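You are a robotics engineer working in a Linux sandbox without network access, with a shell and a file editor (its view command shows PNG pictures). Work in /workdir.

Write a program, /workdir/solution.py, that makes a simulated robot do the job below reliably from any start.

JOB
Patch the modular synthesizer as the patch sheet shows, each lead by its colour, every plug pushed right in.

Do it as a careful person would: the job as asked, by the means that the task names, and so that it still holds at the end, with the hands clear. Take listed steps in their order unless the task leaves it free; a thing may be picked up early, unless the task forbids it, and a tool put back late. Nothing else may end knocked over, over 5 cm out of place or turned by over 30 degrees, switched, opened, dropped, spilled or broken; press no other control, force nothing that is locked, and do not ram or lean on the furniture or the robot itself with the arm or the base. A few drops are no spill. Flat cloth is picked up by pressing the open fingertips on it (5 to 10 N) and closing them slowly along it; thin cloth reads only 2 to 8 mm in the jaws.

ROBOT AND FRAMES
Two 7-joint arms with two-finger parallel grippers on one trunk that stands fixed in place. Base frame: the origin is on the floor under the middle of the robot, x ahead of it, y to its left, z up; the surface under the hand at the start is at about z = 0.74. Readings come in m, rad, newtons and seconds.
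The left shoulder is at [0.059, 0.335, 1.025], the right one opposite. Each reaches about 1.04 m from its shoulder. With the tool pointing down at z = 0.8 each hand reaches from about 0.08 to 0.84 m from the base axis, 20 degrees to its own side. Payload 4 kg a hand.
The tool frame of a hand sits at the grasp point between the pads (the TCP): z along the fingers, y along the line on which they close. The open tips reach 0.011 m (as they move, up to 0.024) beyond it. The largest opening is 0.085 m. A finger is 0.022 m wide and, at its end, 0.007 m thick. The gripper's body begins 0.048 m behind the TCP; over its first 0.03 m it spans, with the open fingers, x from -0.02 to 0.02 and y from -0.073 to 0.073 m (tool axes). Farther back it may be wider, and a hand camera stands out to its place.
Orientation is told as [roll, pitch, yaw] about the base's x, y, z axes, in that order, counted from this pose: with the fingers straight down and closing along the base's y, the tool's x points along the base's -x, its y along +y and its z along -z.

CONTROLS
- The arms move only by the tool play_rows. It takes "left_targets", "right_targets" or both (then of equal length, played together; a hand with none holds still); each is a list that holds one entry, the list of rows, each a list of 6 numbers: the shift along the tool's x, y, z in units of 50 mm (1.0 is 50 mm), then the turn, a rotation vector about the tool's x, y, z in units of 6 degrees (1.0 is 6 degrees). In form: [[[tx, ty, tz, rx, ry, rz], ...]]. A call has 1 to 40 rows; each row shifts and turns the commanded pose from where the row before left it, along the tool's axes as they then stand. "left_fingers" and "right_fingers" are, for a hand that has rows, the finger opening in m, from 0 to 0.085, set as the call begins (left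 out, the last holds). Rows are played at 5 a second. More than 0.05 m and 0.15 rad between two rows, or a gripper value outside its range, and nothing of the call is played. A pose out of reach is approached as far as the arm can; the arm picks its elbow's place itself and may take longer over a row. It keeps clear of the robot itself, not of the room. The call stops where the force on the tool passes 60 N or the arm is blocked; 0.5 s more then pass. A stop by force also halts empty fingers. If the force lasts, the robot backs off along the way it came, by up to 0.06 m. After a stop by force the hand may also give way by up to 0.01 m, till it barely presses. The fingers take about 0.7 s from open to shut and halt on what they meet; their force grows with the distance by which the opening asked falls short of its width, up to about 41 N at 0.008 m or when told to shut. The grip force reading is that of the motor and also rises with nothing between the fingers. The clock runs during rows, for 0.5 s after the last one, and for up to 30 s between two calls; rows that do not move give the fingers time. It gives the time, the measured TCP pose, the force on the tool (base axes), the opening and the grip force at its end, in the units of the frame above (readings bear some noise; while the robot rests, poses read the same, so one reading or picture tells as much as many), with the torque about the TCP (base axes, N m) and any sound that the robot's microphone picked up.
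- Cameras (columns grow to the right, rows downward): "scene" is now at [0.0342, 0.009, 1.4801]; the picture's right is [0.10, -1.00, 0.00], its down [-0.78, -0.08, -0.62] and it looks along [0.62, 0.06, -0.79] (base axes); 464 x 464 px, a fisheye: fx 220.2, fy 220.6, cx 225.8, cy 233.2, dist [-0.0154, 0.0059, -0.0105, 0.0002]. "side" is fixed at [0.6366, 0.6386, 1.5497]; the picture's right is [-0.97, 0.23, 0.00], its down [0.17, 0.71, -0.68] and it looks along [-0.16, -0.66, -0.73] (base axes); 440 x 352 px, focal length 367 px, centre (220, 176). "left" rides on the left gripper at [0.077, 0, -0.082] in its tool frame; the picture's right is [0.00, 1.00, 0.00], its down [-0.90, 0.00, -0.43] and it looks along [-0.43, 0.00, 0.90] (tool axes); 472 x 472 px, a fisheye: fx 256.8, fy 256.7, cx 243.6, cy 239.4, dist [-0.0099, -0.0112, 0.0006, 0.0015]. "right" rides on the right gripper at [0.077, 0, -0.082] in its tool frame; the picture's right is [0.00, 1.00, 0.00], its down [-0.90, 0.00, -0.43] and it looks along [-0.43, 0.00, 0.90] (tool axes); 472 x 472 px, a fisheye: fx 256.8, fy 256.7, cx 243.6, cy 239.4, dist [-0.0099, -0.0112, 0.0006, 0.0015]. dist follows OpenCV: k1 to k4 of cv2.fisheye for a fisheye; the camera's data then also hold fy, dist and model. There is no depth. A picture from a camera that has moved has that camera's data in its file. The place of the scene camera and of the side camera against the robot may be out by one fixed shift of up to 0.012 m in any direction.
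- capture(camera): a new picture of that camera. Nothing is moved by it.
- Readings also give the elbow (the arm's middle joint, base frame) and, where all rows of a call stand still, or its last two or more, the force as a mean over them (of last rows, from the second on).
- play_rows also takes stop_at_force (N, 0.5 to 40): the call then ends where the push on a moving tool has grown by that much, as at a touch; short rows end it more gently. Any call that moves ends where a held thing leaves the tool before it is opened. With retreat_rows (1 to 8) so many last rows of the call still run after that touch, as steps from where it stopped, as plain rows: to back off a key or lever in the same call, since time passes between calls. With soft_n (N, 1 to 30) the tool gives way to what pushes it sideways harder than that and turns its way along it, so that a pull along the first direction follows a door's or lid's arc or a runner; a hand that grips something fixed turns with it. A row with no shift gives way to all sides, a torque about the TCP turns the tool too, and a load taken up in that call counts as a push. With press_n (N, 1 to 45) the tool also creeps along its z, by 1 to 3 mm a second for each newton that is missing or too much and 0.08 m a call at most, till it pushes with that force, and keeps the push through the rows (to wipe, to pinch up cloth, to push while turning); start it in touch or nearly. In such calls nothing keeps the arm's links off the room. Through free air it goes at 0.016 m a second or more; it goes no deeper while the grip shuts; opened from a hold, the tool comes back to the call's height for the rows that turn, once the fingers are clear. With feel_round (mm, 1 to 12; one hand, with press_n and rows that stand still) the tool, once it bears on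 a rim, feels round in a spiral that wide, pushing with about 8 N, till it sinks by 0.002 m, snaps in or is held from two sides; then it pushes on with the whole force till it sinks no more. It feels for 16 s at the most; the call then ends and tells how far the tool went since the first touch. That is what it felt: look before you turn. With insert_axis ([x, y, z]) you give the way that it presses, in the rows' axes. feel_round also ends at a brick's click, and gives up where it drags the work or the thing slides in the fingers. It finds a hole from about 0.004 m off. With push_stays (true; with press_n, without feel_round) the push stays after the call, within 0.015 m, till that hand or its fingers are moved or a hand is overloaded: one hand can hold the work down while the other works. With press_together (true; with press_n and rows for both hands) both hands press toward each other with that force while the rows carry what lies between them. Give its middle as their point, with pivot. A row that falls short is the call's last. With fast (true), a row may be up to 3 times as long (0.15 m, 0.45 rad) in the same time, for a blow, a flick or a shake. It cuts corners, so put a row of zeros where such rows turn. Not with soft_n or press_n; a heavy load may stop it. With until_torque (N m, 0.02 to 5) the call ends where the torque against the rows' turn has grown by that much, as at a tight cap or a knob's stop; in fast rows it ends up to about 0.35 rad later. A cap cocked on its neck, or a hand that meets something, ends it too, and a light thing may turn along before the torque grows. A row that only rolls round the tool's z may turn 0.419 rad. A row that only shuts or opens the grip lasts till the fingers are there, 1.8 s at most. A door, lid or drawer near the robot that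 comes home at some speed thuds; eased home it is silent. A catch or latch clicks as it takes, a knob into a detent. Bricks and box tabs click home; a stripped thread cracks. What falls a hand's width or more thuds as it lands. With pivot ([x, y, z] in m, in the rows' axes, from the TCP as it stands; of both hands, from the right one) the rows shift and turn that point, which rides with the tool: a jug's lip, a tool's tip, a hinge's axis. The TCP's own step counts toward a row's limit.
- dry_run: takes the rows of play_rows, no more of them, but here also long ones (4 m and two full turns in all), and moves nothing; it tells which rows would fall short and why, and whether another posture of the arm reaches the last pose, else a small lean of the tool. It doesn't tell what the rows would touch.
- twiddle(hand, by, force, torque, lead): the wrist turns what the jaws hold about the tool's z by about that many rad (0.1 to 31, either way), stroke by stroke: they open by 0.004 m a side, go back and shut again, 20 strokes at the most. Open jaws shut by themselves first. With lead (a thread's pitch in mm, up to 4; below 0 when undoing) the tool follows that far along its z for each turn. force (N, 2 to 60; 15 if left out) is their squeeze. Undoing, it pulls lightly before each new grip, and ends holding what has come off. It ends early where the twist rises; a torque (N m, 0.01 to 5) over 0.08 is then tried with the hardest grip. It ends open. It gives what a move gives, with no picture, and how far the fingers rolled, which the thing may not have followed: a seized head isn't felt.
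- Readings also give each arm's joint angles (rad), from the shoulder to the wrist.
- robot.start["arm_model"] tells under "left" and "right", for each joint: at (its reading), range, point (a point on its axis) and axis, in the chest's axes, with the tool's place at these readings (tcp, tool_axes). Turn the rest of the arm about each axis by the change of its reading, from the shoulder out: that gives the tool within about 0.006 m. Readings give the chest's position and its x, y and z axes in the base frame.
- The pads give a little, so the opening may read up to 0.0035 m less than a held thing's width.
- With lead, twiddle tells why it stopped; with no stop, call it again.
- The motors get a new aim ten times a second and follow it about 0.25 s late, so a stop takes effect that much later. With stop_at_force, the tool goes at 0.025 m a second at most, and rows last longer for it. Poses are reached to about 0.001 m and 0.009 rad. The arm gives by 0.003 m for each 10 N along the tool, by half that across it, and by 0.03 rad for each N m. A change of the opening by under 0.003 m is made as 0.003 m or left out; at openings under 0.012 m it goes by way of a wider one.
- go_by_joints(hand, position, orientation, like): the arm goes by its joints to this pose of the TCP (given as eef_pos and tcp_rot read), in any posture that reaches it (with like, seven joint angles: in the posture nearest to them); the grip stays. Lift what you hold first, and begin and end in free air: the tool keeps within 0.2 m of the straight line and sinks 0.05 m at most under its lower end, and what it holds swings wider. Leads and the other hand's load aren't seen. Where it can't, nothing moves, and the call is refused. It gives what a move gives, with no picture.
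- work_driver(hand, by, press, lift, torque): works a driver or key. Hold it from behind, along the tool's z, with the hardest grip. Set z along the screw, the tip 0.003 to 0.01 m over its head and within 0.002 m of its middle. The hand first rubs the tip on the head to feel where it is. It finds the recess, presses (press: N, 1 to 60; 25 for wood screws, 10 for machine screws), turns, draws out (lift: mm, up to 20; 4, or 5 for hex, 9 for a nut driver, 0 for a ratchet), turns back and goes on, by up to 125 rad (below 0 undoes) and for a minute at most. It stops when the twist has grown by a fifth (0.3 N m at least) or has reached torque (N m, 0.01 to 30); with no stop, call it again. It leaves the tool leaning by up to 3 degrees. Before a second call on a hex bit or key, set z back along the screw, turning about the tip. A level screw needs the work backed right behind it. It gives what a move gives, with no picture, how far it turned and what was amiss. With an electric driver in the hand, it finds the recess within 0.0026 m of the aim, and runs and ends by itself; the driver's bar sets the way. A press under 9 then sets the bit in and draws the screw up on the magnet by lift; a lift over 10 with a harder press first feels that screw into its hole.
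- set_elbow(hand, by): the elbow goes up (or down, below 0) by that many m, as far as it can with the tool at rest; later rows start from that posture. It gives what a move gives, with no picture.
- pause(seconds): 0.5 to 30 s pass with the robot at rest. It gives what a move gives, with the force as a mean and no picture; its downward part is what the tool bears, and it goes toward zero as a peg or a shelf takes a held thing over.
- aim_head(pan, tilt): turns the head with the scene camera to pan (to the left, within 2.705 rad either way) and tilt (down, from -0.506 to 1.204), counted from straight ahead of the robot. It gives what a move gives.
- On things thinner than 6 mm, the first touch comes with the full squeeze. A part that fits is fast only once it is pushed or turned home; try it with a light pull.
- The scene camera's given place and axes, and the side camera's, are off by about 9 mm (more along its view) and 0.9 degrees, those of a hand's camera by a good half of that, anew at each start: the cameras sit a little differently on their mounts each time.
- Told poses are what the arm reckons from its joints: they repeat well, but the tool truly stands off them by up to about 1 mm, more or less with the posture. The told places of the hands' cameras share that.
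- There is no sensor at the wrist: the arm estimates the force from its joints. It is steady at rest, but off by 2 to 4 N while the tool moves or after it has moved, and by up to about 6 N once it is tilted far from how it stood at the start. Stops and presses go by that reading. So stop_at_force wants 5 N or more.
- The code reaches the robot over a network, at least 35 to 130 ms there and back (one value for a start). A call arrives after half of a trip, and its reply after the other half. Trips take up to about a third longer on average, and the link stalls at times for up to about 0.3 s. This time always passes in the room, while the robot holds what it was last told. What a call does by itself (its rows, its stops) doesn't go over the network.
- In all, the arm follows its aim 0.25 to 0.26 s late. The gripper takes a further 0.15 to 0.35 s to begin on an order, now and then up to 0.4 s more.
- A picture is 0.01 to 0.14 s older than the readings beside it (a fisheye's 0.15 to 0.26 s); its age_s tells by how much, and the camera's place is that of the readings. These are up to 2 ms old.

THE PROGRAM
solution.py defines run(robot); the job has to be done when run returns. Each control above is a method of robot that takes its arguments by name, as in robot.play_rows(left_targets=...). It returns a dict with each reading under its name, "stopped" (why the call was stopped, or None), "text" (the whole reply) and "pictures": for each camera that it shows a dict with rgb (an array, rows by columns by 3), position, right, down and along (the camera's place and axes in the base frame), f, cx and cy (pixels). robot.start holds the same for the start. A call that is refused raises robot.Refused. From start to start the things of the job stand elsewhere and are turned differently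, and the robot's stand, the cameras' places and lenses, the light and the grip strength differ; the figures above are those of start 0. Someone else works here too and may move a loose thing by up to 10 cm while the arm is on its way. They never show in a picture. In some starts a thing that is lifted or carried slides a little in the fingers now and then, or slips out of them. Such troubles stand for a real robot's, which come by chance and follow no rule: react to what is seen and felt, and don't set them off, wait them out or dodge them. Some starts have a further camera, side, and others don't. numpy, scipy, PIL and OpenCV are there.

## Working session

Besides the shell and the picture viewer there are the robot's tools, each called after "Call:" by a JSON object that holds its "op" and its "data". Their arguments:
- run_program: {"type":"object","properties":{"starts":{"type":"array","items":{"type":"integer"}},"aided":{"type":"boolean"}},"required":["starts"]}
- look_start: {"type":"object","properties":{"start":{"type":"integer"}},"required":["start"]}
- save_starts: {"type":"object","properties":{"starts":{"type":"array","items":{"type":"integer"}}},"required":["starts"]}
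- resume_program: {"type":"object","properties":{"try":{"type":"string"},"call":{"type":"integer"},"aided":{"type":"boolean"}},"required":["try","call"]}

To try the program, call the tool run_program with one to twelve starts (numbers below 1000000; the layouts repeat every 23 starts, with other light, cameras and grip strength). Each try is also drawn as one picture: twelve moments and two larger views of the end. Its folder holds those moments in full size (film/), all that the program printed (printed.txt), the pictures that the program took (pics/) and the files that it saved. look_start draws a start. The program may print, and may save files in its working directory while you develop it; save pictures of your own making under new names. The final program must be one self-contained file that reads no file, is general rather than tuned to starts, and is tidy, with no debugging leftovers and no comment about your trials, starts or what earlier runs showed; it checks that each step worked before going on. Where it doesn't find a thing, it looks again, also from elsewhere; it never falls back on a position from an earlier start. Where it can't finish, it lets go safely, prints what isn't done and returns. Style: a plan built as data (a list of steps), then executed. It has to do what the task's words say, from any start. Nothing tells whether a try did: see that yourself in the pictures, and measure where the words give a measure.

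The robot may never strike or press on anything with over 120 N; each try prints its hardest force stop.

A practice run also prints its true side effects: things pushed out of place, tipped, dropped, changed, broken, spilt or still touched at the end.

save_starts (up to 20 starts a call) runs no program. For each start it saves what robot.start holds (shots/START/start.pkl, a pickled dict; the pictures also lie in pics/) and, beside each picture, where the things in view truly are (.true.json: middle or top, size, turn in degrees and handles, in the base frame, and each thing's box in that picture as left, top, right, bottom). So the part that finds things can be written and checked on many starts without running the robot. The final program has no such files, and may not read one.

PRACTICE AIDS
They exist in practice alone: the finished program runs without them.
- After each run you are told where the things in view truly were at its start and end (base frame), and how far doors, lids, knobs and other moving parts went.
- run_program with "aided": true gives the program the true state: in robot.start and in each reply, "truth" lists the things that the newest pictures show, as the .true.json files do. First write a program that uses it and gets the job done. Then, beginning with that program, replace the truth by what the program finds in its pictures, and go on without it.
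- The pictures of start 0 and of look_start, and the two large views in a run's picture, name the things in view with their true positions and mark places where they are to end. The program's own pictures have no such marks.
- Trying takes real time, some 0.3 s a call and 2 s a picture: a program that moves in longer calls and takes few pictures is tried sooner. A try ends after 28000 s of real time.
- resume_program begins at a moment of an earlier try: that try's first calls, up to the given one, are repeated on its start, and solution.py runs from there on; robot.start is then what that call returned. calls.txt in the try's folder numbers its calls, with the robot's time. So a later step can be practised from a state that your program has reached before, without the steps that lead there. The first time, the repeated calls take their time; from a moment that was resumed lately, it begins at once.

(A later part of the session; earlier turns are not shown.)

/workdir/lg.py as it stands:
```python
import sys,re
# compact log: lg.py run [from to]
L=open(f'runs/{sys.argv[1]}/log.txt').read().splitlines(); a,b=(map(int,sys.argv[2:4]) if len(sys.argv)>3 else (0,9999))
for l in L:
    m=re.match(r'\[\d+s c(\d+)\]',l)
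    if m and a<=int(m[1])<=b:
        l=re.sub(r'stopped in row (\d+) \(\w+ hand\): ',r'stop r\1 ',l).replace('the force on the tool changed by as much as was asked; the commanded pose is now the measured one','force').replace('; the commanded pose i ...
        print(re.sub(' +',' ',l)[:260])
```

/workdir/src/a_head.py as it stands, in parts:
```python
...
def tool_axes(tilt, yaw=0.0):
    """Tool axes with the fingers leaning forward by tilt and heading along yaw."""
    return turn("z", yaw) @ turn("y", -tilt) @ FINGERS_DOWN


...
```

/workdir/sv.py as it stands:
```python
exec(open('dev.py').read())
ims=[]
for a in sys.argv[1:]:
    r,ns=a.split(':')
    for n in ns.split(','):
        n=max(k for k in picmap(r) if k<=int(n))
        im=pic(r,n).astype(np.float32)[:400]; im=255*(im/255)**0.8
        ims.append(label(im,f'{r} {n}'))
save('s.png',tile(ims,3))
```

Call:
{"op": "run_program", "data": {"starts": [6,7,8,9,10,11,12,13,14,15,16,17], "aided": true}}

```text
start 6: the program ran to its end; ended at 666 s after 353 calls; force stops 0; side effects: none; picture: runs/025_start6/film.png
truly, at the start (base frame, m): yellow patch lead middle [0.403, 0.804, 0.743]; yellow patch plug middle [0.511, 0.779, 0.746], turned -117.0 degrees; yellow patch plug middle [0.487, 0.731, 0.746], turned -117.0 degrees; green patch lead middle [0.429, 0.637, 0.743]; green patch plug middle [0.539, 0.655, 0.746], turned -95.0 degrees; green patch plug middle [0.534, 0.602, 0.746], turned -95.0 degrees; red patch lead middle [0.473, 0.534, 0.744]; red patch plug middle [0.58, 0.557, 0.746], turned -90.0 degrees; red patch plug middle [0.583, 0.505, 0.746], turned -92.0 degrees; white patch lead middle [0.502, 0.467, 0.743]; white patch plug middle [0.609, 0.439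, 0.746], turned -119.0 degrees; white patch plug middle [0.583, 0.391, 0.746], turned -119.0 degrees; blue patch lead middle [0.455, 0.311, 0.743]; blue patch plug middle [0.565, 0.302, 0.746], turned -109.0 degrees; blue patch plug middle [0.548, 0.251, 0.746], turned -109.0 degrees; orange patch lead middle [0.61, 0.201, 0.743]
truly, at the end (base frame, m): yellow patch lead middle [0.566, 0.544, 0.833]; yellow patch plug middle [0.64, 0.44, 0.848], turned -72.0 degrees; yellow patch plug middle [0.64, 0.65, 0.848], turned -90.0 degrees; green patch lead middle [0.557, 0.428, 0.81]; green patch plug middle [0.639, 0.38, 0.848], turned -90.0 degrees; green patch plug middle [0.64, 0.47, 0.848], turned -90.0 degrees; red patch lead middle [0.548, 0.648, 0.804]; red patch plug middle [0.64, 0.68, 0.848], turned -90.0 degrees; red patch plug middle [0.64, 0.62, 0.848], turned -90.0 degrees; white patch lead middle [0.567, 0.343, 0.805]; white patch plug middle [0.639, 0.29, 0.848], turned -90.0 degrees; white patch plug middle [0.64, 0.32, 0.848], turned -90.0 degrees; blue patch lead middle [0.546, 0.533, 0.816]; blue patch plug middle [0.64, 0.5, 0.848], turned -90.0 degrees; blue patch plug middle [0.64, 0.56, 0.848], turned -90.0 degrees; orange patch lead middle [0.562, 0.373, 0.804]
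seated 12 real 986

start 7: the program ran to its end; ended at 639 s after 352 calls; force stops 0; side effects: none; picture: runs/025_start7/film.png
truly, at the start (base frame, m): yellow patch lead middle [0.453, 0.34, 0.744]; yellow patch plug middle [0.548, 0.398, 0.746], turned -70.0 degrees; yellow patch plug middle [0.564, 0.347, 0.746], turned -72.0 degrees; green patch lead middle [0.5, 0.276, 0.743]; green patch plug middle [0.609, 0.262, 0.746], turned -112.0 degrees; green patch plug middle [0.59, 0.212, 0.746], turned -112.0 degrees; red patch lead middle [0.488, 0.099, 0.743]; red patch plug middle [0.594, 0.133, 0.746], turned -86.0 degrees; red patch plug middle [0.597, 0.079, 0.746], turned -86.0 degrees; white patch lead middle [0.538, -0.007, 0.743]; white patch plug middle [0.64, 0.023, 0.746], turned -80.0 degrees; white patch plug middle [0.65, -0.03, 0.746], turned -80.0 degrees; blue patch lead middle [0.434, -0.045, 0.742]; blue patch plug middle [0.545, -0.057, 0.746], turned -110.0 degrees; blue patch plug middle [0.526, -0.107, 0.746], turned -110.0 degrees; orange patch lead middle [0.493, -0.259, 0.743]
truly, at the end (base frame, m): yellow patch lead middle [0.615, 0.145, 0.828]; yellow patch plug middle [0.69, 0.041, 0.848], turned -92.0 degrees; yellow patch plug middle [0.69, 0.25, 0.848], turned -90.0 degrees; green patch lead middle [0.602, 0.024, 0.816]; green patch plug middle [0.69, -0.02, 0.848], turned -90.0 degrees; green patch plug middle [0.69, 0.07, 0.848], turned -90.0 degrees; red patch lead middle [0.604, 0.249, 0.806]; red patch plug middle [0.69, 0.22, 0.848], turned -90.0 degrees; red patch plug middle [0.69, 0.28, 0.848], turned -90.0 degrees; white patch lead middle [0.591, -0.08, 0.818]; white patch plug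 middle [0.69, -0.08, 0.848], turned -90.0 degrees; white patch plug middle [0.69, -0.11, 0.848], turned -90.0 degrees; blue patch lead middle [0.594, 0.128, 0.82]; blue patch plug middle [0.69, 0.1, 0.848], turned -90.0 degrees; blue patch plug middle [0.69, 0.16, 0.848], turned -89.0 degrees; orange patch lead middle [0.595, -0.015, 0.819]
seated 12 real 992

start 8: the program ran to its end; ended at 1720 s after 954 calls; force stops 0; side effects: none; picture: runs/025_start8/film.png
truly, at the start (base frame, m): yellow patch lead middle [0.439, 0.335, 0.743]; yellow patch plug middle [0.55, 0.334, 0.746], turned -104.0 degrees; yellow patch plug middle [0.536, 0.282, 0.746], turned -104.0 degrees; green patch lead middle [0.503, 0.177, 0.743]; green patch plug middle [0.611, 0.201, 0.746], turned -92.0 degrees; green patch plug middle [0.609, 0.147, 0.746], turned -92.0 degrees; red patch lead middle [0.471, 0.075, 0.743]; red patch plug middle [0.582, 0.087, 0.746], turned -98.0 degrees; red patch plug middle [0.574, 0.033, 0.746], turned -98.0 degrees; white patch lead middle [0.487, -0.086, 0.744]; white patch plug middle [0.549, -0.002, 0.746], turned -58.0 degrees; white patch plug middle [0.611, -0.067, 0.746], turned -73.0 degrees; blue patch lead middle [0.49, -0.113, 0.743]; blue patch plug middle [0.601, -0.112, 0.746], turned -100.0 degrees; blue patch plug middle [0.589, -0.162, 0.746], turned -103.0 degrees; orange patch lead middle [0.504, -0.19, 0.743]
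truly, at the end (base frame, m): yellow patch lead middle [0.618, 0.095, 0.84]; yellow patch plug middle [0.69, -0.01, 0.848], turned -89.0 degrees; yellow patch plug middle [0.69, 0.2, 0.848], turned -90.0 degrees; green patch lead middle [0.617, -0.026, 0.8]; green patch plug middle [0.69, -0.07, 0.848], turned -90.0 degrees; green patch plug middle [0.69, 0.02, 0.848], turned -90.0 degrees; red patch lead middle [0.6, 0.199, 0.808]; red patch plug middle [0.69, 0.17, 0.848], turned -90.0 degrees; red patch plug middle [0.69, 0.23, 0.848], turned 70.0 degrees; white patch lead middle [0.578, -0.062, 0.784]; white patch plug middle [0.69, -0.13, 0.848], turned -90.0 degrees; white patch plug middle [0.557, -0.026, 0.75], turned 114.0 degrees; blue patch lead middle [0.574, 0.007, 0.788]; blue patch plug middle [0.536, -0.084, 0.747], turned -12.0 degrees; blue patch plug middle [0.688, 0.11, 0.848], turned -89.0 degrees; orange patch lead middle [0.62, -0.068, 0.793]
seated 11 real 2959

start 9: the program ran to its end; ended at 669 s after 355 calls; force stops 0; side effects: none; picture: runs/025_start9/film.png
truly, at the start (base frame, m): yellow patch lead middle [0.621, 0.285, 0.743]; yellow patch plug middle [0.698, 0.365, 0.746], turned -58.0 degrees; yellow patch plug middle [0.727, 0.32, 0.746], turned -58.0 degrees; green patch lead middle [0.561, 0.179, 0.743]; green patch plug middle [0.663, 0.223, 0.746], turned -81.0 degrees; green patch plug middle [0.671, 0.17, 0.746], turned -81.0 degrees; red patch lead middle [0.498, 0.042, 0.743]; red patch plug middle [0.6, 0.087, 0.746], turned -81.0 degrees; red patch plug middle [0.609, 0.033, 0.746], turned -81.0 degrees; white patch lead middle [0.564, -0.075, 0.743]; white patch plug middle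 [0.664, -0.027, 0.746], turned -78.0 degrees; white patch plug middle [0.675, -0.08, 0.746], turned -78.0 degrees; blue patch lead middle [0.484, -0.224, 0.744]; blue patch plug middle [0.562, -0.142, 0.746], turned -58.0 degrees; blue patch plug middle [0.588, -0.191, 0.746], turned -56.0 degrees; orange patch lead middle [0.564, -0.245, 0.743]
truly, at the end (base frame, m): yellow patch lead middle [0.627, 0.093, 0.828]; yellow patch plug middle [0.69, 0.2, 0.848], turned -90.0 degrees; yellow patch plug middle [0.69, -0.01, 0.848], turned 83.0 degrees; green patch lead middle [0.612, -0.019, 0.803]; green patch plug middle [0.69, -0.07, 0.848], turned -90.0 degrees; green patch plug middle [0.69, 0.02, 0.848], turned -90.0 degrees; red patch lead middle [0.614, 0.203, 0.797]; red patch plug middle [0.69, 0.17, 0.848], turned -91.0 degrees; red patch plug middle [0.69, 0.23, 0.848], turned -90.0 degrees; white patch lead middle [0.603, -0.142, 0.806]; white patch plug middle [0.69, -0.13, 0.848], turned -90.0 degrees; white patch plug middle [0.69, -0.16, 0.848], turned 84.0 degrees; blue patch lead middle [0.605, 0.075, 0.805]; blue patch plug middle [0.69, 0.05, 0.848], turned -90.0 degrees; blue patch plug middle [0.69, 0.11, 0.848], turned -90.0 degrees; orange patch lead middle [0.612, -0.049, 0.803]
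seated 12 real 1067

start 10: the program ran to its end; ended at 588 s after 338 calls; force stops 0; side effects: none; picture: runs/025_start10/film.png
truly, at the start (base frame, m): yellow patch lead middle [0.616, 0.313, 0.743]; yellow patch plug middle [0.706, 0.377, 0.746], turned -69.0 degrees; yellow patch plug middle [0.726, 0.327, 0.746], turned -69.0 degrees; green patch lead middle [0.516, 0.209, 0.743]; green patch plug middle [0.624, 0.234, 0.746], turned -91.0 degrees; green patch plug middle [0.622, 0.18, 0.746], turned -91.0 degrees; red patch lead middle [0.557, 0.044, 0.743]; red patch plug middle [0.651, 0.103, 0.746], turned -72.0 degrees; red patch plug middle [0.668, 0.052, 0.746], turned -72.0 degrees; white patch lead middle [0.51, -0.073, 0.743]; white patch plug middle [0.597, -0.005, 0.746], turned -66.0 degrees; white patch plug middle [0.619, -0.054, 0.746], turned -66.0 degrees; blue patch lead middle [0.53, -0.156, 0.743]; blue patch plug middle [0.632, -0.113, 0.746], turned -81.0 degrees; blue patch plug middle [0.64, -0.166, 0.746], turned -81.0 degrees; orange patch lead middle [0.588, -0.277, 0.743]
truly, at the end (base frame, m): yellow patch lead middle [0.622, 0.095, 0.832]; yellow patch plug middle [0.69, 0.2, 0.848], turned -90.0 degrees; yellow patch plug middle [0.69, -0.009, 0.848], turned -113.0 degrees; green patch lead middle [0.602, -0.027, 0.817]; green patch plug middle [0.69, -0.07, 0.848], turned -90.0 degrees; green patch plug middle [0.69, 0.02, 0.848], turned -90.0 degrees; red patch lead middle [0.669, 0.185, 0.793]; red patch plug middle [0.69, 0.23, 0.848], turned -90.0 degrees; red patch plug middle [0.69, 0.17, 0.848], turned -90.0 degrees; white patch lead middle [0.592, -0.144, 0.819]; white patch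 plug middle [0.69, -0.16, 0.848], turned -90.0 degrees; white patch plug middle [0.69, -0.13, 0.848], turned -90.0 degrees; blue patch lead middle [0.6, 0.08, 0.812]; blue patch plug middle [0.69, 0.05, 0.848], turned -90.0 degrees; blue patch plug middle [0.69, 0.11, 0.848], turned -90.0 degrees; orange patch lead middle [0.595, -0.067, 0.819]
seated 12 real 945

start 11: the program ran to its end; ended at 564 s after 322 calls; force stops 0; side effects: none; picture: runs/025_start11/film.png
truly, at the start (base frame, m): yellow patch lead middle [0.522, 0.367, 0.743]; yellow patch plug middle [0.597, 0.448, 0.746], turned -57.0 degrees; yellow patch plug middle [0.627, 0.403, 0.746], turned -57.0 degrees; green patch lead middle [0.493, 0.278, 0.744]; green patch plug middle [0.582, 0.349, 0.746], turned -65.0 degrees; green patch plug middle [0.599, 0.296, 0.746], turned -63.0 degrees; red patch lead middle [0.478, 0.203, 0.744]; red patch plug middle [0.588, 0.217, 0.746], turned -96.0 degrees; red patch plug middle [0.582, 0.163, 0.746], turned -96.0 degrees; white patch lead middle [0.493, 0.048, 0.743]; white patch plug middle [0.599, 0.068, 0.746], turned -87.0 degrees; white patch plug middle [0.602, 0.014, 0.746], turned -87.0 degrees; blue patch lead middle [0.418, -0.005, 0.743]; blue patch plug middle [0.529, 0.004, 0.746], turned -99.0 degrees; blue patch plug middle [0.52, -0.049, 0.746], turned -99.0 degrees; orange patch lead middle [0.528, -0.121, 0.743]
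truly, at the end (base frame, m): yellow patch lead middle [0.566, 0.195, 0.832]; yellow patch plug middle [0.64, 0.09, 0.848], turned -92.0 degrees; yellow patch plug middle [0.64, 0.3, 0.848], turned -90.0 degrees; green patch lead middle [0.576, 0.058, 0.804]; green patch plug middle [0.64, 0.03, 0.848], turned -89.0 degrees; green patch plug middle [0.64, 0.12, 0.848], turned 90.0 degrees; red patch lead middle [0.565, 0.277, 0.802]; red patch plug middle [0.64, 0.33, 0.848], turned -90.0 degrees; red patch plug middle [0.64, 0.27, 0.848], turned 99.0 degrees; white patch lead middle [0.554, -0.053, 0.802]; white patch plug middle [0.64, -0.03, 0.848], turned -90.0 degrees; white patch plug middle [0.64, -0.06, 0.848], turned 90.0 degrees; blue patch lead middle [0.557, 0.176, 0.803]; blue patch plug middle [0.64, 0.15, 0.848], turned -90.0 degrees; blue patch plug middle [0.64, 0.21, 0.848], turned -90.0 degrees; orange patch lead middle [0.546, 0.032, 0.817]
seated 12 real 819

start 12: the program ran to its end; ended at 766 s after 402 calls; force stops 0; side effects: none; picture: runs/025_start12/film.png
truly, at the start (base frame, m): yellow patch lead middle [0.444, 0.286, 0.743]; yellow patch plug middle [0.553, 0.309, 0.746], turned -92.0 degrees; yellow patch plug middle [0.551, 0.255, 0.746], turned -92.0 degrees; green patch lead middle [0.525, 0.236, 0.743]; green patch plug middle [0.631, 0.241, 0.746], turned -96.0 degrees; green patch plug middle [0.625, 0.188, 0.746], turned -96.0 degrees; red patch lead middle [0.506, 0.139, 0.743]; red patch plug middle [0.616, 0.154, 0.746], turned -96.0 degrees; red patch plug middle [0.61, 0.1, 0.746], turned -96.0 degrees; white patch lead middle [0.521, 0.057, 0.743]; white patch plug middle [0.628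, 0.028, 0.746], turned -119.0 degrees; white patch plug middle [0.601, -0.019, 0.746], turned -119.0 degrees; blue patch lead middle [0.561, -0.145, 0.743]; blue patch plug middle [0.662, -0.099, 0.746], turned -80.0 degrees; blue patch plug middle [0.672, -0.152, 0.746], turned -80.0 degrees; orange patch lead middle [0.463, -0.213, 0.743]
truly, at the end (base frame, m): yellow patch lead middle [0.645, 0.12, 0.846]; yellow patch plug middle [0.69, 0.25, 0.848], turned 91.0 degrees; yellow patch plug middle [0.69, 0.04, 0.848], turned 89.0 degrees; green patch lead middle [0.598, 0.033, 0.807]; green patch plug middle [0.69, 0.07, 0.848], turned -90.0 degrees; green patch plug middle [0.69, -0.02, 0.848], turned -89.0 degrees; red patch lead middle [0.624, 0.196, 0.827]; red patch plug middle [0.69, 0.22, 0.848], turned -6.0 degrees; red patch plug middle [0.69, 0.28, 0.848], turned -90.0 degrees; white patch lead middle [0.592, -0.095, 0.82]; white patch plug middle [0.69, -0.11, 0.848], turned -90.0 degrees; white patch plug middle [0.69, -0.08, 0.848], turned -91.0 degrees; blue patch lead middle [0.606, 0.126, 0.804]; blue patch plug middle [0.69, 0.1, 0.848], turned -90.0 degrees; blue patch plug middle [0.69, 0.16, 0.848], turned -90.0 degrees; orange patch lead middle [0.595, -0.016, 0.818]
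seated 12 real 1248

start 13: the program ran to its end; ended at 639 s after 357 calls; force stops 0; side effects: none; picture: runs/025_start13/film.png
truly, at the start (base frame, m): yellow patch lead middle [0.572, 0.316, 0.743]; yellow patch plug middle [0.682, 0.327, 0.746], turned -98.0 degrees; yellow patch plug middle [0.674, 0.274, 0.746], turned -98.0 degrees; green patch lead middle [0.533, 0.199, 0.743]; green patch plug middle [0.643, 0.212, 0.746], turned -98.0 degrees; green patch plug middle [0.636, 0.158, 0.746], turned -98.0 degrees; red patch lead middle [0.497, 0.09, 0.745]; red patch plug middle [0.609, 0.079, 0.746], turned -105.0 degrees; red patch plug middle [0.592, 0.039, 0.746], turned -107.0 degrees; white patch lead middle [0.56, 0.053, 0.743]; white patch plug middle [0.666, 0.021, 0.746], turned -121.0 degrees; white patch plug middle [0.638, -0.025, 0.746], turned -120.0 degrees; blue patch lead middle [0.561, -0.103, 0.743]; blue patch plug middle [0.672, -0.11, 0.746], turned -108.0 degrees; blue patch plug middle [0.655, -0.161, 0.746], turned -108.0 degrees; orange patch lead middle [0.588, -0.32, 0.743]
truly, at the end (base frame, m): yellow patch lead middle [0.615, 0.095, 0.834]; yellow patch plug middle [0.69, -0.01, 0.848], turned -90.0 degrees; yellow patch plug middle [0.69, 0.2, 0.848], turned -90.0 degrees; green patch lead middle [0.606, -0.018, 0.797]; green patch plug middle [0.69, 0.02, 0.848], turned -91.0 degrees; green patch plug middle [0.69, -0.07, 0.848], turned -90.0 degrees; red patch lead middle [0.597, 0.195, 0.805]; red patch plug middle [0.69, 0.23, 0.848], turned -90.0 degrees; red patch plug middle [0.69, 0.17, 0.848], turned -90.0 degrees; white patch lead middle [0.6, -0.142, 0.808]; white patch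 plug middle [0.69, -0.16, 0.848], turned -90.0 degrees; white patch plug middle [0.69, -0.13, 0.848], turned -90.0 degrees; blue patch lead middle [0.611, 0.095, 0.801]; blue patch plug middle [0.69, 0.11, 0.848], turned -169.0 degrees; blue patch plug middle [0.69, 0.05, 0.848], turned -90.0 degrees; orange patch lead middle [0.595, -0.065, 0.819]
seated 12 real 991

start 14: the program ran to its end; ended at 756 s after 416 calls; force stops 0; side effects: none; picture: runs/025_start14/film.png
truly, at the start (base frame, m): yellow patch lead middle [0.436, 0.245, 0.742]; yellow patch plug middle [0.546, 0.256, 0.746], turned -99.0 degrees; yellow patch plug middle [0.538, 0.202, 0.746], turned -99.0 degrees; green patch lead middle [0.542, 0.157, 0.746]; green patch plug middle [0.614, 0.239, 0.746], turned -55.0 degrees; green patch plug middle [0.645, 0.194, 0.746], turned -55.0 degrees; red patch lead middle [0.556, 0.048, 0.743]; red patch plug middle [0.654, 0.1, 0.746], turned -75.0 degrees; red patch plug middle [0.667, 0.048, 0.746], turned -77.0 degrees; white patch lead middle [0.498, -0.016, 0.744]; white patch plug middle [0.606, -0.032, 0.746], turned -112.0 degrees; white patch plug middle [0.588, -0.082, 0.746], turned -114.0 degrees; blue patch lead middle [0.469, -0.159, 0.743]; blue patch plug middle [0.576, -0.128, 0.746], turned -88.0 degrees; blue patch plug middle [0.578, -0.182, 0.746], turned -88.0 degrees; orange patch lead middle [0.546, -0.256, 0.743]
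truly, at the end (base frame, m): yellow patch lead middle [0.605, 0.1, 0.834]; yellow patch plug middle [0.69, 0.2, 0.848], turned -135.0 degrees; yellow patch plug middle [0.69, -0.01, 0.848], turned 89.0 degrees; green patch lead middle [0.601, -0.028, 0.823]; green patch plug middle [0.689, -0.07, 0.848], turned -88.0 degrees; green patch plug middle [0.69, 0.02, 0.848], turned -90.0 degrees; red patch lead middle [0.603, 0.183, 0.811]; red patch plug middle [0.69, 0.17, 0.848], turned -90.0 degrees; red patch plug middle [0.69, 0.23, 0.848], turned 70.0 degrees; white patch lead middle [0.59, -0.148, 0.817]; white patch plug middle [0.69, -0.13, 0.848], turned -90.0 degrees; white patch plug middle [0.69, -0.16, 0.848], turned -89.0 degrees; blue patch lead middle [0.594, 0.096, 0.822]; blue patch plug middle [0.69, 0.05, 0.848], turned -90.0 degrees; blue patch plug middle [0.69, 0.11, 0.848], turned -90.0 degrees; orange patch lead middle [0.594, -0.07, 0.82]
seated 12 real 1162

start 15: the program ran to its end; ended at 521 s after 297 calls; force stops 0; side effects: none; picture: runs/025_start15/film.png
truly, at the start (base frame, m): yellow patch lead middle [0.545, 0.393, 0.743]; yellow patch plug middle [0.651, 0.357, 0.746], turned -123.0 degrees; yellow patch plug middle [0.622, 0.312, 0.746], turned -123.0 degrees; green patch lead middle [0.534, 0.187, 0.743]; green patch plug middle [0.624, 0.252, 0.746], turned -68.0 degrees; green patch plug middle [0.644, 0.202, 0.746], turned -68.0 degrees; red patch lead middle [0.525, 0.087, 0.743]; red patch plug middle [0.634, 0.106, 0.746], turned -94.0 degrees; red patch plug middle [0.631, 0.052, 0.746], turned -94.0 degrees; white patch lead middle [0.483, -0.083, 0.744]; white patch plug middle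 [0.584, -0.039, 0.746], turned -81.0 degrees; white patch plug middle [0.595, -0.092, 0.746], turned -81.0 degrees; blue patch lead middle [0.567, -0.11, 0.743]; blue patch plug middle [0.675, -0.084, 0.746], turned -91.0 degrees; blue patch plug middle [0.675, -0.139, 0.746], turned -91.0 degrees; orange patch lead middle [0.559, -0.19, 0.743]
truly, at the end (base frame, m): yellow patch lead middle [0.616, 0.094, 0.832]; yellow patch plug middle [0.69, -0.01, 0.848], turned -90.0 degrees; yellow patch plug middle [0.69, 0.2, 0.848], turned -90.0 degrees; green patch lead middle [0.603, -0.024, 0.815]; green patch plug middle [0.69, -0.07, 0.848], turned -90.0 degrees; green patch plug middle [0.69, 0.02, 0.848], turned -91.0 degrees; red patch lead middle [0.607, 0.194, 0.797]; red patch plug middle [0.69, 0.23, 0.848], turned -90.0 degrees; red patch plug middle [0.69, 0.17, 0.848], turned -90.0 degrees; white patch lead middle [0.592, -0.15, 0.815]; white patch plug middle [0.69, -0.13, 0.848], turned 98.0 degrees; white patch plug middle [0.69, -0.16, 0.848], turned -90.0 degrees; blue patch lead middle [0.603, 0.078, 0.804]; blue patch plug middle [0.69, 0.05, 0.848], turned -145.0 degrees; blue patch plug middle [0.69, 0.11, 0.848], turned -90.0 degrees; orange patch lead middle [0.6, -0.075, 0.802]
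seated 12 real 748

start 16: the program ran to its end; ended at 668 s after 365 calls; force stops 0; side effects: none; picture: runs/025_start16/film.png
truly, at the start (base frame, m): yellow patch lead middle [0.548, 0.159, 0.743]; yellow patch plug middle [0.649, 0.205, 0.746], turned -79.0 degrees; yellow patch plug middle [0.659, 0.152, 0.746], turned -79.0 degrees; green patch lead middle [0.529, 0.026, 0.743]; green patch plug middle [0.613, 0.106, 0.746], turned -59.0 degrees; green patch plug middle [0.631, 0.053, 0.746], turned -57.0 degrees; red patch lead middle [0.493, -0.075, 0.744]; red patch plug middle [0.59, -0.032, 0.746], turned -81.0 degrees; red patch plug middle [0.606, -0.074, 0.746], turned -81.0 degrees; white patch lead middle [0.528, -0.109, 0.743]; white patch plug middle [0.637, -0.131, 0.746], turned -116.0 degrees; white patch plug middle [0.614, -0.18, 0.746], turned -116.0 degrees; blue patch lead middle [0.551, -0.247, 0.743]; blue patch plug middle [0.662, -0.234, 0.746], turned -98.0 degrees; blue patch plug middle [0.655, -0.288, 0.746], turned -98.0 degrees; orange patch lead middle [0.601, -0.39, 0.743]
truly, at the end (base frame, m): yellow patch lead middle [0.618, -0.004, 0.826]; yellow patch plug middle [0.69, -0.11, 0.848], turned -77.0 degrees; yellow patch plug middle [0.69, 0.1, 0.848], turned -90.0 degrees; green patch lead middle [0.603, -0.125, 0.815]; green patch plug middle [0.69, -0.17, 0.848], turned -90.0 degrees; green patch plug middle [0.69, -0.08, 0.848], turned -90.0 degrees; red patch lead middle [0.603, 0.098, 0.81]; red patch plug middle [0.689, 0.07, 0.848], turned 86.0 degrees; red patch plug middle [0.69, 0.13, 0.848], turned -90.0 degrees; white patch lead middle [0.59, -0.247, 0.817]; white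 patch plug middle [0.69, -0.23, 0.848], turned -90.0 degrees; white patch plug middle [0.69, -0.26, 0.848], turned -89.0 degrees; blue patch lead middle [0.605, -0.018, 0.797]; blue patch plug middle [0.69, 0.01, 0.848], turned -90.0 degrees; blue patch plug middle [0.69, -0.05, 0.848], turned 81.0 degrees; orange patch lead middle [0.595, -0.17, 0.819]
seated 12 real 1055

start 17: the program ran to its end; ended at 2343 s after 1400 calls; force stops 1, the hardest at 60 N; side effects: none; picture: runs/025_start17/film.png
truly, at the start (base frame, m): yellow patch lead middle [0.513, 0.385, 0.743]; yellow patch plug middle [0.623, 0.366, 0.746], turned -114.0 degrees; yellow patch plug middle [0.601, 0.316, 0.746], turned -114.0 degrees; green patch lead middle [0.531, 0.16, 0.743]; green patch plug middle [0.628, 0.215, 0.746], turned -74.0 degrees; green patch plug middle [0.642, 0.163, 0.746], turned -74.0 degrees; red patch lead middle [0.534, 0.028, 0.743]; red patch plug middle [0.625, 0.092, 0.746], turned -69.0 degrees; red patch plug middle [0.645, 0.042, 0.746], turned -69.0 degrees; white patch lead middle [0.487, -0.089, 0.743]; white patch plug middle [0.599, -0.032, 0.746], turned -70.0 degrees; white patch plug middle [0.579, -0.09, 0.746], turned -64.0 degrees; blue patch lead middle [0.518, -0.153, 0.744]; blue patch plug middle [0.623, -0.128, 0.746], turned -89.0 degrees; blue patch plug middle [0.629, -0.177, 0.746], turned -92.0 degrees; orange patch lead middle [0.633, -0.378, 0.743]
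truly, at the end (base frame, m): yellow patch lead middle [0.614, 0.095, 0.833]; yellow patch plug middle [0.69, -0.01, 0.848], turned -90.0 degrees; yellow patch plug middle [0.689, 0.2, 0.848], turned -90.0 degrees; green patch lead middle [0.602, -0.024, 0.816]; green patch plug middle [0.69, -0.07, 0.848], turned -90.0 degrees; green patch plug middle [0.69, 0.02, 0.848], turned -91.0 degrees; red patch lead middle [0.601, 0.2, 0.809]; red patch plug middle [0.69, 0.17, 0.848], turned -90.0 degrees; red patch plug middle [0.69, 0.23, 0.848], turned -90.0 degrees; white patch lead middle [0.616, 0.089, 0.744]; white patch plug middle [0.681, 0.013, 0.746], turned -154.0 degrees; white patch plug middle [0.674, -0.003, 0.746], turned -157.0 degrees; blue patch lead middle [0.616, 0.081, 0.796]; blue patch plug middle [0.69, 0.05, 0.848], turned -90.0 degrees; blue patch plug middle [0.69, 0.11, 0.848], turned -90.0 degrees; orange patch lead middle [0.594, -0.067, 0.818]
seated 10 real 3186
```

```bash
cd /workdir && for k in 8 17; do echo "== $k"; grep -E '>>|plan|way |pop|60' runs/025_start$k/log.txt | grep -E '>>|plan|way |pop|passed|over' | cut -c1-140 | sed 's/the fingers //; s/ the / /g' | head -70; done
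```

```text
== 8
[64s c27] plan b:red b:blue f:blue b:white f:white b:green f:green f:red b:yellow f:yellow b:orange f:orange i:None
[91s c39] way red jack 0 y 0.21 lift [-0.1   0.29] cost 3.5
[142s c65] way blue jack 6 y 0.03 direct [-0.1056 -0.18  ] cost 0.0
[223s c113] >> met something beside white plug
[263s c138] way white jack 12 y -0.15 lift [-0.1  -0.04] cost 12.0
[265s c140]     play   {'heard': 'pop'} (-184.9,44.2,204.1) yaw -0.3 pitch 0.2 [16  5 -8]    TRUE (-180.2,46.3,202.0) yaw 4 tilt 1 | (-154.2
[334s c175] >> white plug does not go into its jack
[371s c196] way white jack 13 y -0.18 lift [-0.1  -0.07] cost 4.8
[434s c226] >> closed to 0.0 mm, not on white plug
[461s c243] >> closed to 0.0 mm, not on white plug
[486s c260] >> closed to 0.0 mm, not on white plug
[488s c261] >> lay anew white
[499s c267]     play   {'heard': 'pop'} (-49.6,-180.1,107.8) yaw 0.1 pitch -0.0 [ 1 -2  0]    TRUE (-50.0,-180.9,108.0) yaw 0 tilt 0
[499s c267] way white jack 13 y -0.18 lift [-0.1  -0.04] cost 3.0
[550s c291] >> met something beside white plug
[574s c306] >> closed to 0.0 mm, not on white plug
[602s c325] >> white lead is not where it was expected
[603s c326] >> lay anew white
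[615s c332]     play   {'heard': 'pop'} (-48.5,-180.6,107.7) yaw 0.1 pitch -0.1 [ 1 -1  0]    TRUE (-48.0,-180.9,108.0) yaw 0 tilt 0
[615s c332] way white jack 13 y -0.18 lift [-0.14 -0.32] cost 3.2
[654s c352] >> white lead is not where it was expected
[691s c376] >> closed to 2.4 mm, not on white plug
[710s c389] way green jack 7 y 0.0 direct [-0.0842  0.1805] cost 3.1
[779s c429] >> met something beside red plug
[805s c442] >> met something beside red plug
[830s c455] >> met something beside red plug
[832s c456] >> lay anew red
[842s c462]     play   {'heard': 'pop'} (-49.2,210.5,107.5) yaw -0.3 pitch -0.0 [ 2  2 -1]    TRUE (-50.0,210.2,107.0) yaw -0 tilt 0
[842s c462] way red jack 2 y 0.15 lift [-0.1   0.26] cost 3.0
[932s c509] way yellow jack 1 y 0.18 direct [-0.1445  0.3155] cost 0.8
[1004s c551] way orange jack 11 y -0.12 direct [-0.1018 -0.2734] cost 0.0
[1062s c589] plan f:white i:None
[1077s c600] >> lay anew white
[1088s c606]     play   {'heard': 'pop'} (-48.6,-180.5,108.2) yaw 0.2 pitch 0.1 [ 0 -1  0]    TRUE (-48.0,-180.9,108.0) yaw 0 tilt 0
[1088s c606] way white jack 12 y -0.15 lift [-0.1  -0.26] cost 3.0
[1126s c626] >> white lead is not where it was expected
[1147s c637] >> lay anew white
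[1160s c643]     play   {'heard': 'pop'} (-49.0,-150.2,108.5) yaw -0.2 pitch -0.2 [ 1 -1  0]    TRUE (-49.0,-150.8,108.0) yaw -1 tilt 0
[1160s c643] way white jack 12 y -0.15 lift [-0.1  -0.29] cost 6.8
[1197s c661] >> white lead is not where it was expected
[1226s c679] >> right hand did not get where it was sent: stopped in row 9 (right hand): held thing left tool; commanded pos
[1227s c680] >> lay anew white
[1236s c686]     play   {'heard': 'pop'} (-49.5,-150.9,108.4) yaw -0.1 pitch 0.1 [ 3 -2  1]    TRUE (-50.0,-150.9,108.0) yaw 0 tilt 0
[1236s c686] way white jack 13 y -0.18 lift [-0.1  -0.29] cost 6.8
[1275s c706] >> white lead is not where it was expected
[1304s c723] >> closed to 0.0 mm, not on white plug
[1328s c738] >> closed to 0.0 mm, not on white plug
[1330s c739] >> lay anew white
[1340s c745]     play   {'heard': 'pop'} (-49.8,-179.4,107.8) yaw 0.0 pitch -0.0 [2 0 2]    TRUE (-50.0,-179.9,107.0) yaw 0 tilt 0
[1340s c745] way white jack 12 y -0.15 lift [-0.1  -0.23] cost 3.3
[1381s c766] plan f:white i:None
[1386s c772] >> white lead is not where it was expected
[1419s c787] >> met something beside white plug
[1446s c802] >> closed to 0.0 mm, not on white plug
[1448s c803] >> lay anew white
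[1458s c809]     play   {'heard': 'pop'} (-49.8,-150.7,108.1) yaw -0.1 pitch -0.2 [2 0 2]    TRUE (-50.0,-150.9,108.0) yaw 0 tilt 0
[1458s c809] way white jack 13 y -0.18 lift [-0.1  -0.26] cost 7.1
[1496s c829] >> white lead is not where it was expected
[1578s c874] >> white plug does not go into its jack
[1612s c894] >> closed to 0.0 mm, not on white plug
[1614s c895] >> lay anew white
[1625s c901]     play   {'heard': 'pop'} (-49.3,-180.4,108.2) yaw 0.1 pitch -0.0 [1 0 0]    TRUE (-50.0,-180.9,108.0) yaw 1 tilt 0
[1625s c901] way white jack 12 y -0.15 lift [-0.1  -0.26] cost 4.5
[1662s c919] >> white lead is not where it was expected
[1706s c943] >> closed to 0.0 mm, not on white plug
[1720s c954] >> not patched: white
== 17
[66s c27] plan b:red b:blue f:blue b:white f:white b:green f:green f:red b:yellow f:yellow b:orange f:orange i:None
[94s c39] way red jack 0 y 0.21 lift [-0.1   0.32] cost 5.0
[147s c64] way blue jack 6 y 0.03 direct [-0.0644 -0.18  ] cost 1.2
[207s c105] >> white lead lies where left hand cannot grip it
[258s c129]     play  row 1 (left hand): force on tool passed its limit at 60 N (the readings are from after   (-62.6,-19.2,12.7
[260s c130] >> closed to 0.0 mm, not on white plug
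[283s c144] >> white lead is not where it was expected
[325s c166] >> met something beside white plug
[360s c186] >> white lead is not where it was expected
[391s c205] >> white lead is not where it was expected
[407s c216] >> white lead is not where it was expected
[455s c240] >> closed to 0.0 mm, not on white plug
[491s c260] >> white lead is not where it was expected
[524s c279] >> white lead is not where it was expected
[555s c298] >> white lead is not where it was expected
[585s c317] >> white lead is not where it was expected
[615s c336] >> white lead is not where it was expected
[647s c355] >> white lead is not where it was expected
[679s c374] >> white lead is not where it was expected
[709s c393] >> white lead is not where it was expected
[738s c411] >> white lead lies where left hand cannot grip it
[778s c431] >> white lead is not where it was expected
[808s c450] >> white lead is not where it was expected
[840s c469] >> white lead is not where it was expected
[866s c482] way green jack 7 y 0.0 direct [-0.0673  0.1938] cost 2.1
[978s c546] way yellow jack 1 y 0.18 direct [-0.0721  0.347 ] cost 0.4
[1060s c590] way orange jack 11 y -0.12 direct [ 0.0415 -0.33  ] cost 0.3
[1123s c630] plan b:white f:white i:None
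[1150s c648] >> white lead is not where it was expected
[1180s c667] >> white lead is not where it was expected
[1209s c686] >> white lead is not where it was expected
[1238s c705] >> white lead is not where it was expected
[1267s c724] >> white lead is not where it was expected
[1294s c743] >> white lead is not where it was expected
[1324s c762] >> white lead is not where it was expected
[1357s c781] >> white lead is not where it was expected
[1386s c800] >> white lead is not where it was expected
[1415s c819] >> white lead is not where it was expected
[1445s c838] >> white lead is not where it was expected
[1474s c857] >> white lead is not where it was expected
[1507s c876] >> white lead is not where it was expected
[1538s c895] >> white lead is not where it was expected
[1570s c914] >> white lead is not where it was expected
[1600s c933] >> white lead is not where it was expected
[1630s c952] >> white lead is not where it was expected
[1660s c971] >> white lead is not where it was expected
[1690s c990] >> white lead is not where it was expected
[1722s c1009] >> white lead is not where it was expected
[1730s c1014] plan b:white f:white i:None
[1757s c1032] >> white lead is not where it was expected
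[1787s c1051] >> white lead is not where it was expected
[1816s c1070] >> white lead is not where it was expected
[1846s c1089] >> white lead is not where it was expected
[1877s c1108] >> white lead is not where it was expected
[1908s c1127] >> white lead is not where it was expected
[1937s c1146] >> white lead is not where it was expected
[1969s c1165] >> white lead is not where it was expected
[1998s c1184] >> white lead is not where it was expected
[2028s c1203] >> white lead is not where it was expected
[2056s c1222] >> white lead is not where it was expected
[2086s c1241] >> white lead is not where it was expected
[2115s c1260] >> white lead is not where it was expected
[2144s c1279] >> white lead is not where it was expected
[2174s c1298] >> white lead is not where it was expected
[2204s c1317] >> white lead is not where it was expected
[2236s c1336] >> white lead is not where it was expected
[2267s c1355] >> white lead is not where it was expected
[2297s c1374] >> white lead is not where it was expected
[2328s c1393] >> white lead is not where it was expected
[2343s c1400] >> not patched: white
```

```bash
cd /workdir && python lg.py 025_start17 57 166 | grep -v 'find.*\[[0-9]*\]' | cut -c1-250; python sv.py 025_start17:27,66,97,121,142,1390
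```

```text
[135s c58] find blue [54, 56, 58] (-74.4,-197.7,6.2) y-1.4 p-6.0 ov 0.83 | (-81.2,-147.7,6.2) y0.7 p-5.5 ov 0.83 TRUE (-81.7,-148.1,6.0) y1 t0 | (-75.7,-197.0,6.0) y-2 t0
[135s c58] settled (-74.4,-197.7,6.0) y-1.4 p0.0 
[135s c58] settled (-81.2,-147.7,6.0) y0.7 p-0.0 
[135s c58] pick left blue lean 22.0 cost 0.0 q [ 0.7 1.1 -0.4 0.6 -2.6 -1.4 -1. ]
[144s c63] gripped 0.0121 tool err [ 0.1 0.7 -0.1]
[147s c64] way blue jack 6 y 0.03 direct [-0.0644 -0.18 ] cost 1.2
[149s c66] share blue 1.0 TRUE (-50.7,30.9,140.0) y-0 t0 | (-92.7,-153.0,7.0) y-54 t6
[156s c69] play press {'heard': 'snap'} (-14.1,29.9,107.8) y0.1 p0.1 [-18 5 4] TRUE (-14.7,29.9,108.0) y-0 t0
[165s c78] find blue [74, 76, 78] (-92.4,-147.8,4.7) y-57.9 p2.0 ov 0.86 TRUE (-14.7,29.9,108.0) y-0 t0 | (-94.5,-147.9,6.0) y-59 t0
[165s c78] settled (-92.4,-147.8,6.0) y-57.9 p0.0 
[165s c78] pick left blue lean 22.0 cost 0.6 q [ 0.7 1.1 -0.5 0.6 -2.5 -1.4 -1. ]
[176s c83] gripped 0.0121 tool err [ 0.3 -0.2 0.4]
[181s c86] share blue 1.0 TRUE (-14.7,29.9,108.0) y-0 t0 | (-51.7,89.9,139.0) y-0 t1
[187s c89] play press (-17.9,89.9,108.3) y0.3 p-0.2 [-17 2 5] TRUE (-14.7,29.9,108.0) y-0 t0 | (-18.7,89.9,108.0) y-0 t0
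[189s c90] play press {'heard': 'snap'} (-13.9,90.0,106.7) y0.4 p-4.3 [-25 4 5] TRUE (-14.7,29.9,108.0) y-0 t0 | (-14.7,89.9,107.0) y-0 t-4
[199s c99] find white [95, 97, 99] (-64.8,-22.7,13.0) y-66.9 p1.7 ov 0.81 TRUE (-55.5,-20.9,8.0) y-59 t0 | (-72.9,-23.2,11.0) y-47 t16
[207s c105] find white [101, 103, 105] (-65.3,-18.3,13.1) y145.9 p-24.8 ov 0.75 | (-69.8,-7.1,9.9) y127.2 p3.9 ov 0.58 TRUE (-55.5,-20.9,8.0) y-59 t0 | (-72.9,-23.2,11.0) y-47 t16
[207s c105] settled (-65.3,-18.3,11.5) y145.9 p-22.8 crowded
[207s c105] settled (-69.8,-7.1,6.0) y127.2 p-0.0 
[207s c105] >> the white lead lies where the left hand cannot grip it
[244s c124] find white [120, 122, 124] (-65.4,-20.5,12.2) y-70.9 p-8.8 ov 0.77 | (-68.5,-6.6,7.3) y127.3 p5.9 ov 0.60 TRUE (-55.5,-20.9,8.0) y-59 t0 | (-72.9,-23.2,11.0) y-47 t16
[244s c124] settled (-65.4,-20.5,6.0) y-70.9 p0.0 crowded
[244s c124] settled (-68.5,-6.6,7.6) y127.3 p7.9 crowded
[244s c124] pick left white lean 22.0 cost 4.1 q [ 0.5 1. -0.5 0.9 -2.5 -1.2 -0.9]
[258s c129] play row 1 (left hand): the force on the tool passed its limit at 60 N (the readings are from after the (-62.6,-19.2,12.7) y-30.7 p-0.6 [-1 1 1] TRUE 
[260s c130] >> the fingers closed to 0.0 mm, not on the white plug
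[283s c144] find white [140, 142, 144] TRUE (-42.7,-10.4,6.0) y-61 t0 | (-56.0,-23.1,9.0) y-78 t1
[283s c144] >> the white lead is not where it was expected
[309s c162] find white [158, 160, 162] (-56.2,-23.6,9.0) y-78.4 p0.8 ov 0.77 | (-55.5,-9.1,13.8) y92.5 p-13.4 ov 0.67 | (-41.4,-11.3,7.6) y-59.0 p0.2 ov 0.64 TRUE (-43.4,-10.9,6.0) y-61 t0 | (-56.7,-23.6,9.0) y-78 t1
[309s c162] settled (-56.2,-23.6,6.0) y-78.4 p0.0 crowded
[309s c162] settled (-55.5,-9.1,8.2) y92.5 p-11.4 crowded
[309s c162] pick left white lean 34.0 cost 6.4 q [ 0.4 1. -0.6 0.9 -2.5 -1.2 -0.9]
[325s c166] play row 5 (left hand): F (-56.1,-23.6,11.4) y-38.2 p-0.2 [-5 0 2] TRUE 
[325s c166] >> the fingers met something beside the white plug
```

View /workdir/v/s.png

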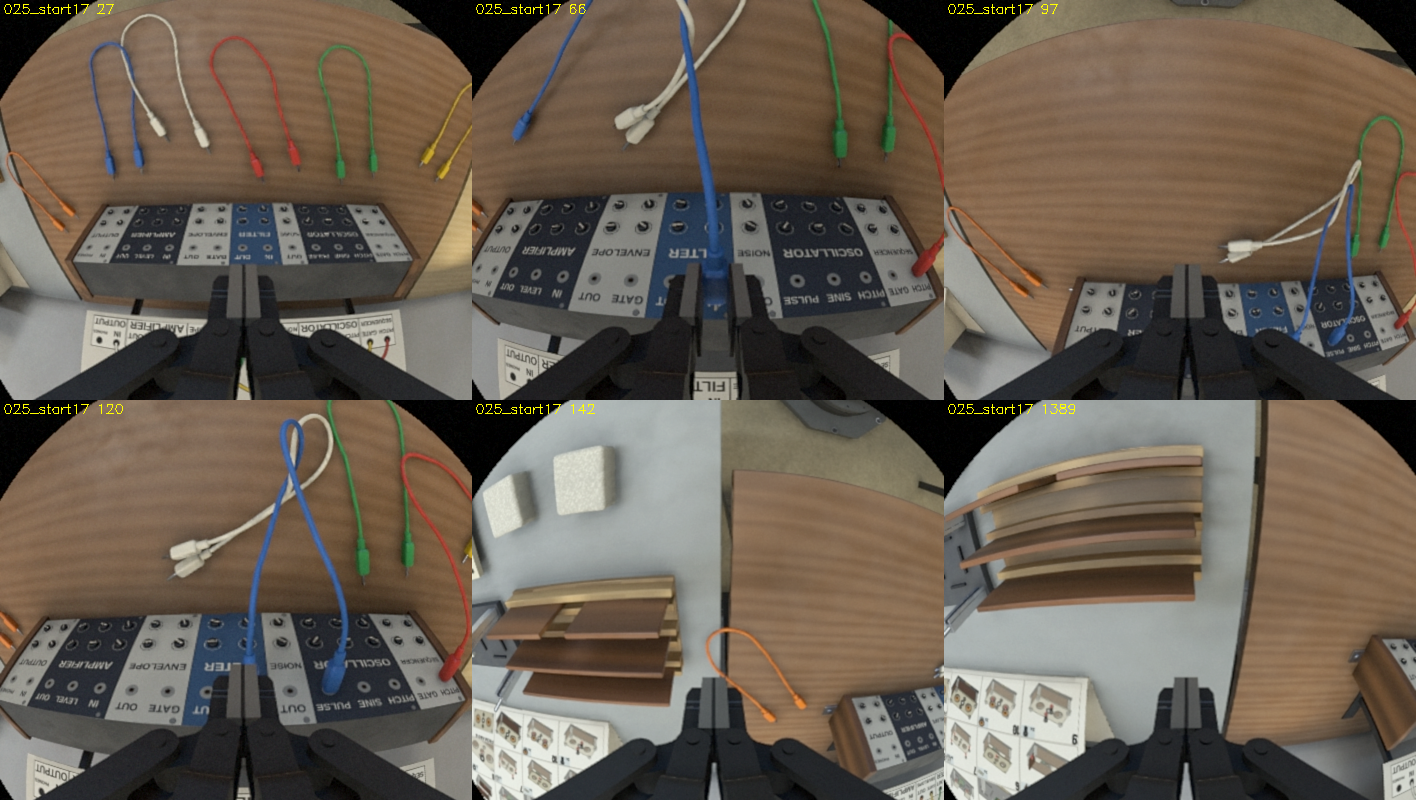

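```bash
cd /workdir && python lg.py 025_start8 97 262 | grep -v 'find.*\[[0-9]*\]' | grep -v 'play press (' | cut -c1-220; python sv.py 025_start8:27,107,130,146,220,950
```

```text
[197s c103] find white [99, 101, 103] (-115.3,52.8,12.8) y-4.1 p-3.6 ov 0.67 | (-128.1,55.7,5.5) y162.5 p30.9 ov 0.59 TRUE (-133.1,56.6,6.0) y19 t0 | (-110.8,52.9,10.0) y35 t19
[210s c109] find white [105, 107, 109] (-111.4,51.2,14.6) y36.2 p8.8 ov 0.75 | (-132.1,56.1,8.1) y19.8 p-3.0 ov 0.68 TRUE (-133.1,56.6,6.0) y19 t0 | (-110.8,52.9,10.0) y35 t19
[210s c109] settled (-111.4,51.2,8.1) y36.2 p10.8 crowded
[210s c109] settled (-132.1,56.1,6.0) y19.8 p-0.0 
[210s c109] pick left white lean 22.0 cost 0.1 q [ 0.2 0.6 -0.4 1.5 -2.6 -0.9 -0.8]
[223s c113] play row 5 (left hand): F (-132.9,54.8,15.0) y19.8 p0.1 [1 2 3] TRUE 
[223s c113] >> the fingers met something beside the white plug
[251s c132] find white [128, 130, 132] (-111.3,53.0,13.7) y41.6 p9.0 ov 0.78 | (-130.1,62.0,9.1) y20.6 p-5.1 ov 0.75 TRUE (-130.0,62.5,6.0) y20 t0 | (-111.6,54.7,9.0) y41 t17
[251s c132] settled (-111.3,53.0,8.1) y41.6 p11.0 crowded
[251s c132] settled (-130.1,62.0,6.0) y20.6 p-0.0 crowded
[251s c132] pick left white lean 22.0 cost 0.8 q [ 0.4 0.7 -0.4 1.3 -2.6 -1. -0.9]
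[260s c137] gripped 0.0119 tool err [-0.4 0.5 0.8]
[263s c138] way white jack 12 y -0.15 lift [-0.1 -0.04] cost 12.0
[265s c140] play {'heard': 'pop'} (-184.9,44.2,204.1) y-0.3 p0.2 [16 5 -8] TRUE (-180.2,46.3,202.0) y4 t1 | (-154.2,68.4,179.0) y0 t23
[273s c141] play {'heard': 'thud'} (-166.6,39.0,392.0) y-0.4 p0.8 [ 1 1 -1] TRUE (-161.2,41.2,390.0) y6 t0
[285s c146] share white 1.0 TRUE (-45.5,-147.0,139.0) y6 t-1 | (-113.3,-1.7,8.0) y-0 t8
[329s c173] play press {'left hand out of reach, approached as far as the arm can': 'row 10 (row 10: joint 4 at its end (1 is at the shoulder); short by 0.0 m and 0.017 rad)'} (-11.9,-149.6,116.4) y-0.2 p7.6 [-16 4 2] TR
[334s c175] >> the white plug does not go into its jack
[339s c177] play row 4 (left hand): F (-100.6,-112.4,36.2) y0.3 p-1.1 [0 0 1] TRUE 
[357s c190] find white [186, 188, 190] (-120.4,-0.6,12.9) y73.4 p9.6 ov 0.82 | (-116.4,-76.7,13.0) y-30.5 p10.4 ov 0.77 TRUE (-115.8,-76.9,11.0) y-24 t14 | (-122.0,1.5,10.0) y15 t15
[357s c190] settled (-120.4,-0.6,8.2) y73.4 p11.6 
[357s c190] settled (-116.4,-76.7,8.4) y-30.5 p12.4 
[357s c190] pick right white lean 22.0 cost 0.8 q [ 0.3 0.7 -0.4 1.4 -2.7 -0.9 -0.9]
[369s c195] gripped 0.0119 tool err [-0.1 -0.2 0.4]
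[371s c196] way white jack 13 y -0.18 lift [-0.1 -0.07] cost 4.8
[391s c202] share white 1.0 TRUE (-50.0,-180.9,141.0) y0 t0 | (-112.0,-2.5,8.0) y-8 t9
[398s c205] play press {'heard': 'snap'} (-14.3,-179.6,107.6) y0.2 p-0.0 [-16 -4 6] TRUE (-14.0,-179.9,108.0) y0 t0
[406s c214] find white [210, 212, 214] (-109.5,-5.9,9.8) y88.7 p4.9 ov 0.83 TRUE (-14.0,-179.9,108.0) y0 t0 | (-112.1,-2.6,8.0) y-6 t9
[420s c220] find white [216, 218, 220] (-109.5,-5.5,10.6) y86.8 p7.2 ov 0.84 TRUE (-14.0,-179.9,108.0) y0 t0 | (-112.1,-2.6,8.0) y-6 t9
[420s c220] settled (-109.5,-5.5,7.8) y86.8 p9.2 crowded
[420s c220] pick right white lean 16.0 cost 1.3 q [ 0.5 0.9 -0.4 1.1 -2.6 -1.1 -1. ]
[434s c226] >> the fingers closed to 0.0 mm, not on the white plug
[447s c237] find white [233, 235, 237] (-94.1,-3.2,7.3) y86.3 p6.5 ov 0.87 TRUE (-14.0,-179.9,108.0) y0 t0 | (-97.1,-0.8,7.0) y-2 t4
[447s c237] settled (-94.1,-3.2,7.7) y86.3 p8.5 
[447s c237] pick right white lean 22.0 cost 3.5 q [ 0.3 0.8 -0.5 1.3 -2.5 -1. -0.9]
[461s c243] >> the fingers closed to 0.0 mm, not on the white plug
[474s c254] find white [250, 252, 254] (-75.3,-5.7,8.4) y75.8 p2.7 ov 0.86 TRUE (-14.0,-179.9,108.0) y0 t0 | (-77.0,-3.3,6.0) y-14 t2
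[474s c254] settled (-75.3,-5.7,6.0) y75.8 p-0.0 
[474s c254] pick right white lean 22.0 cost 3.7 q [ 0.3 0.8 -0.6 1.2 -2.5 -1.1 -0.9]
[486s c260] >> the fingers closed to 0.0 mm, not on the white plug
[488s c261] >> lay anew white
[488s c261] pick right white lean 22.0 cost 0.0 q [ 0.1 0.7 -0.8 1.6 -2.4 -0.7 -0.5]
```

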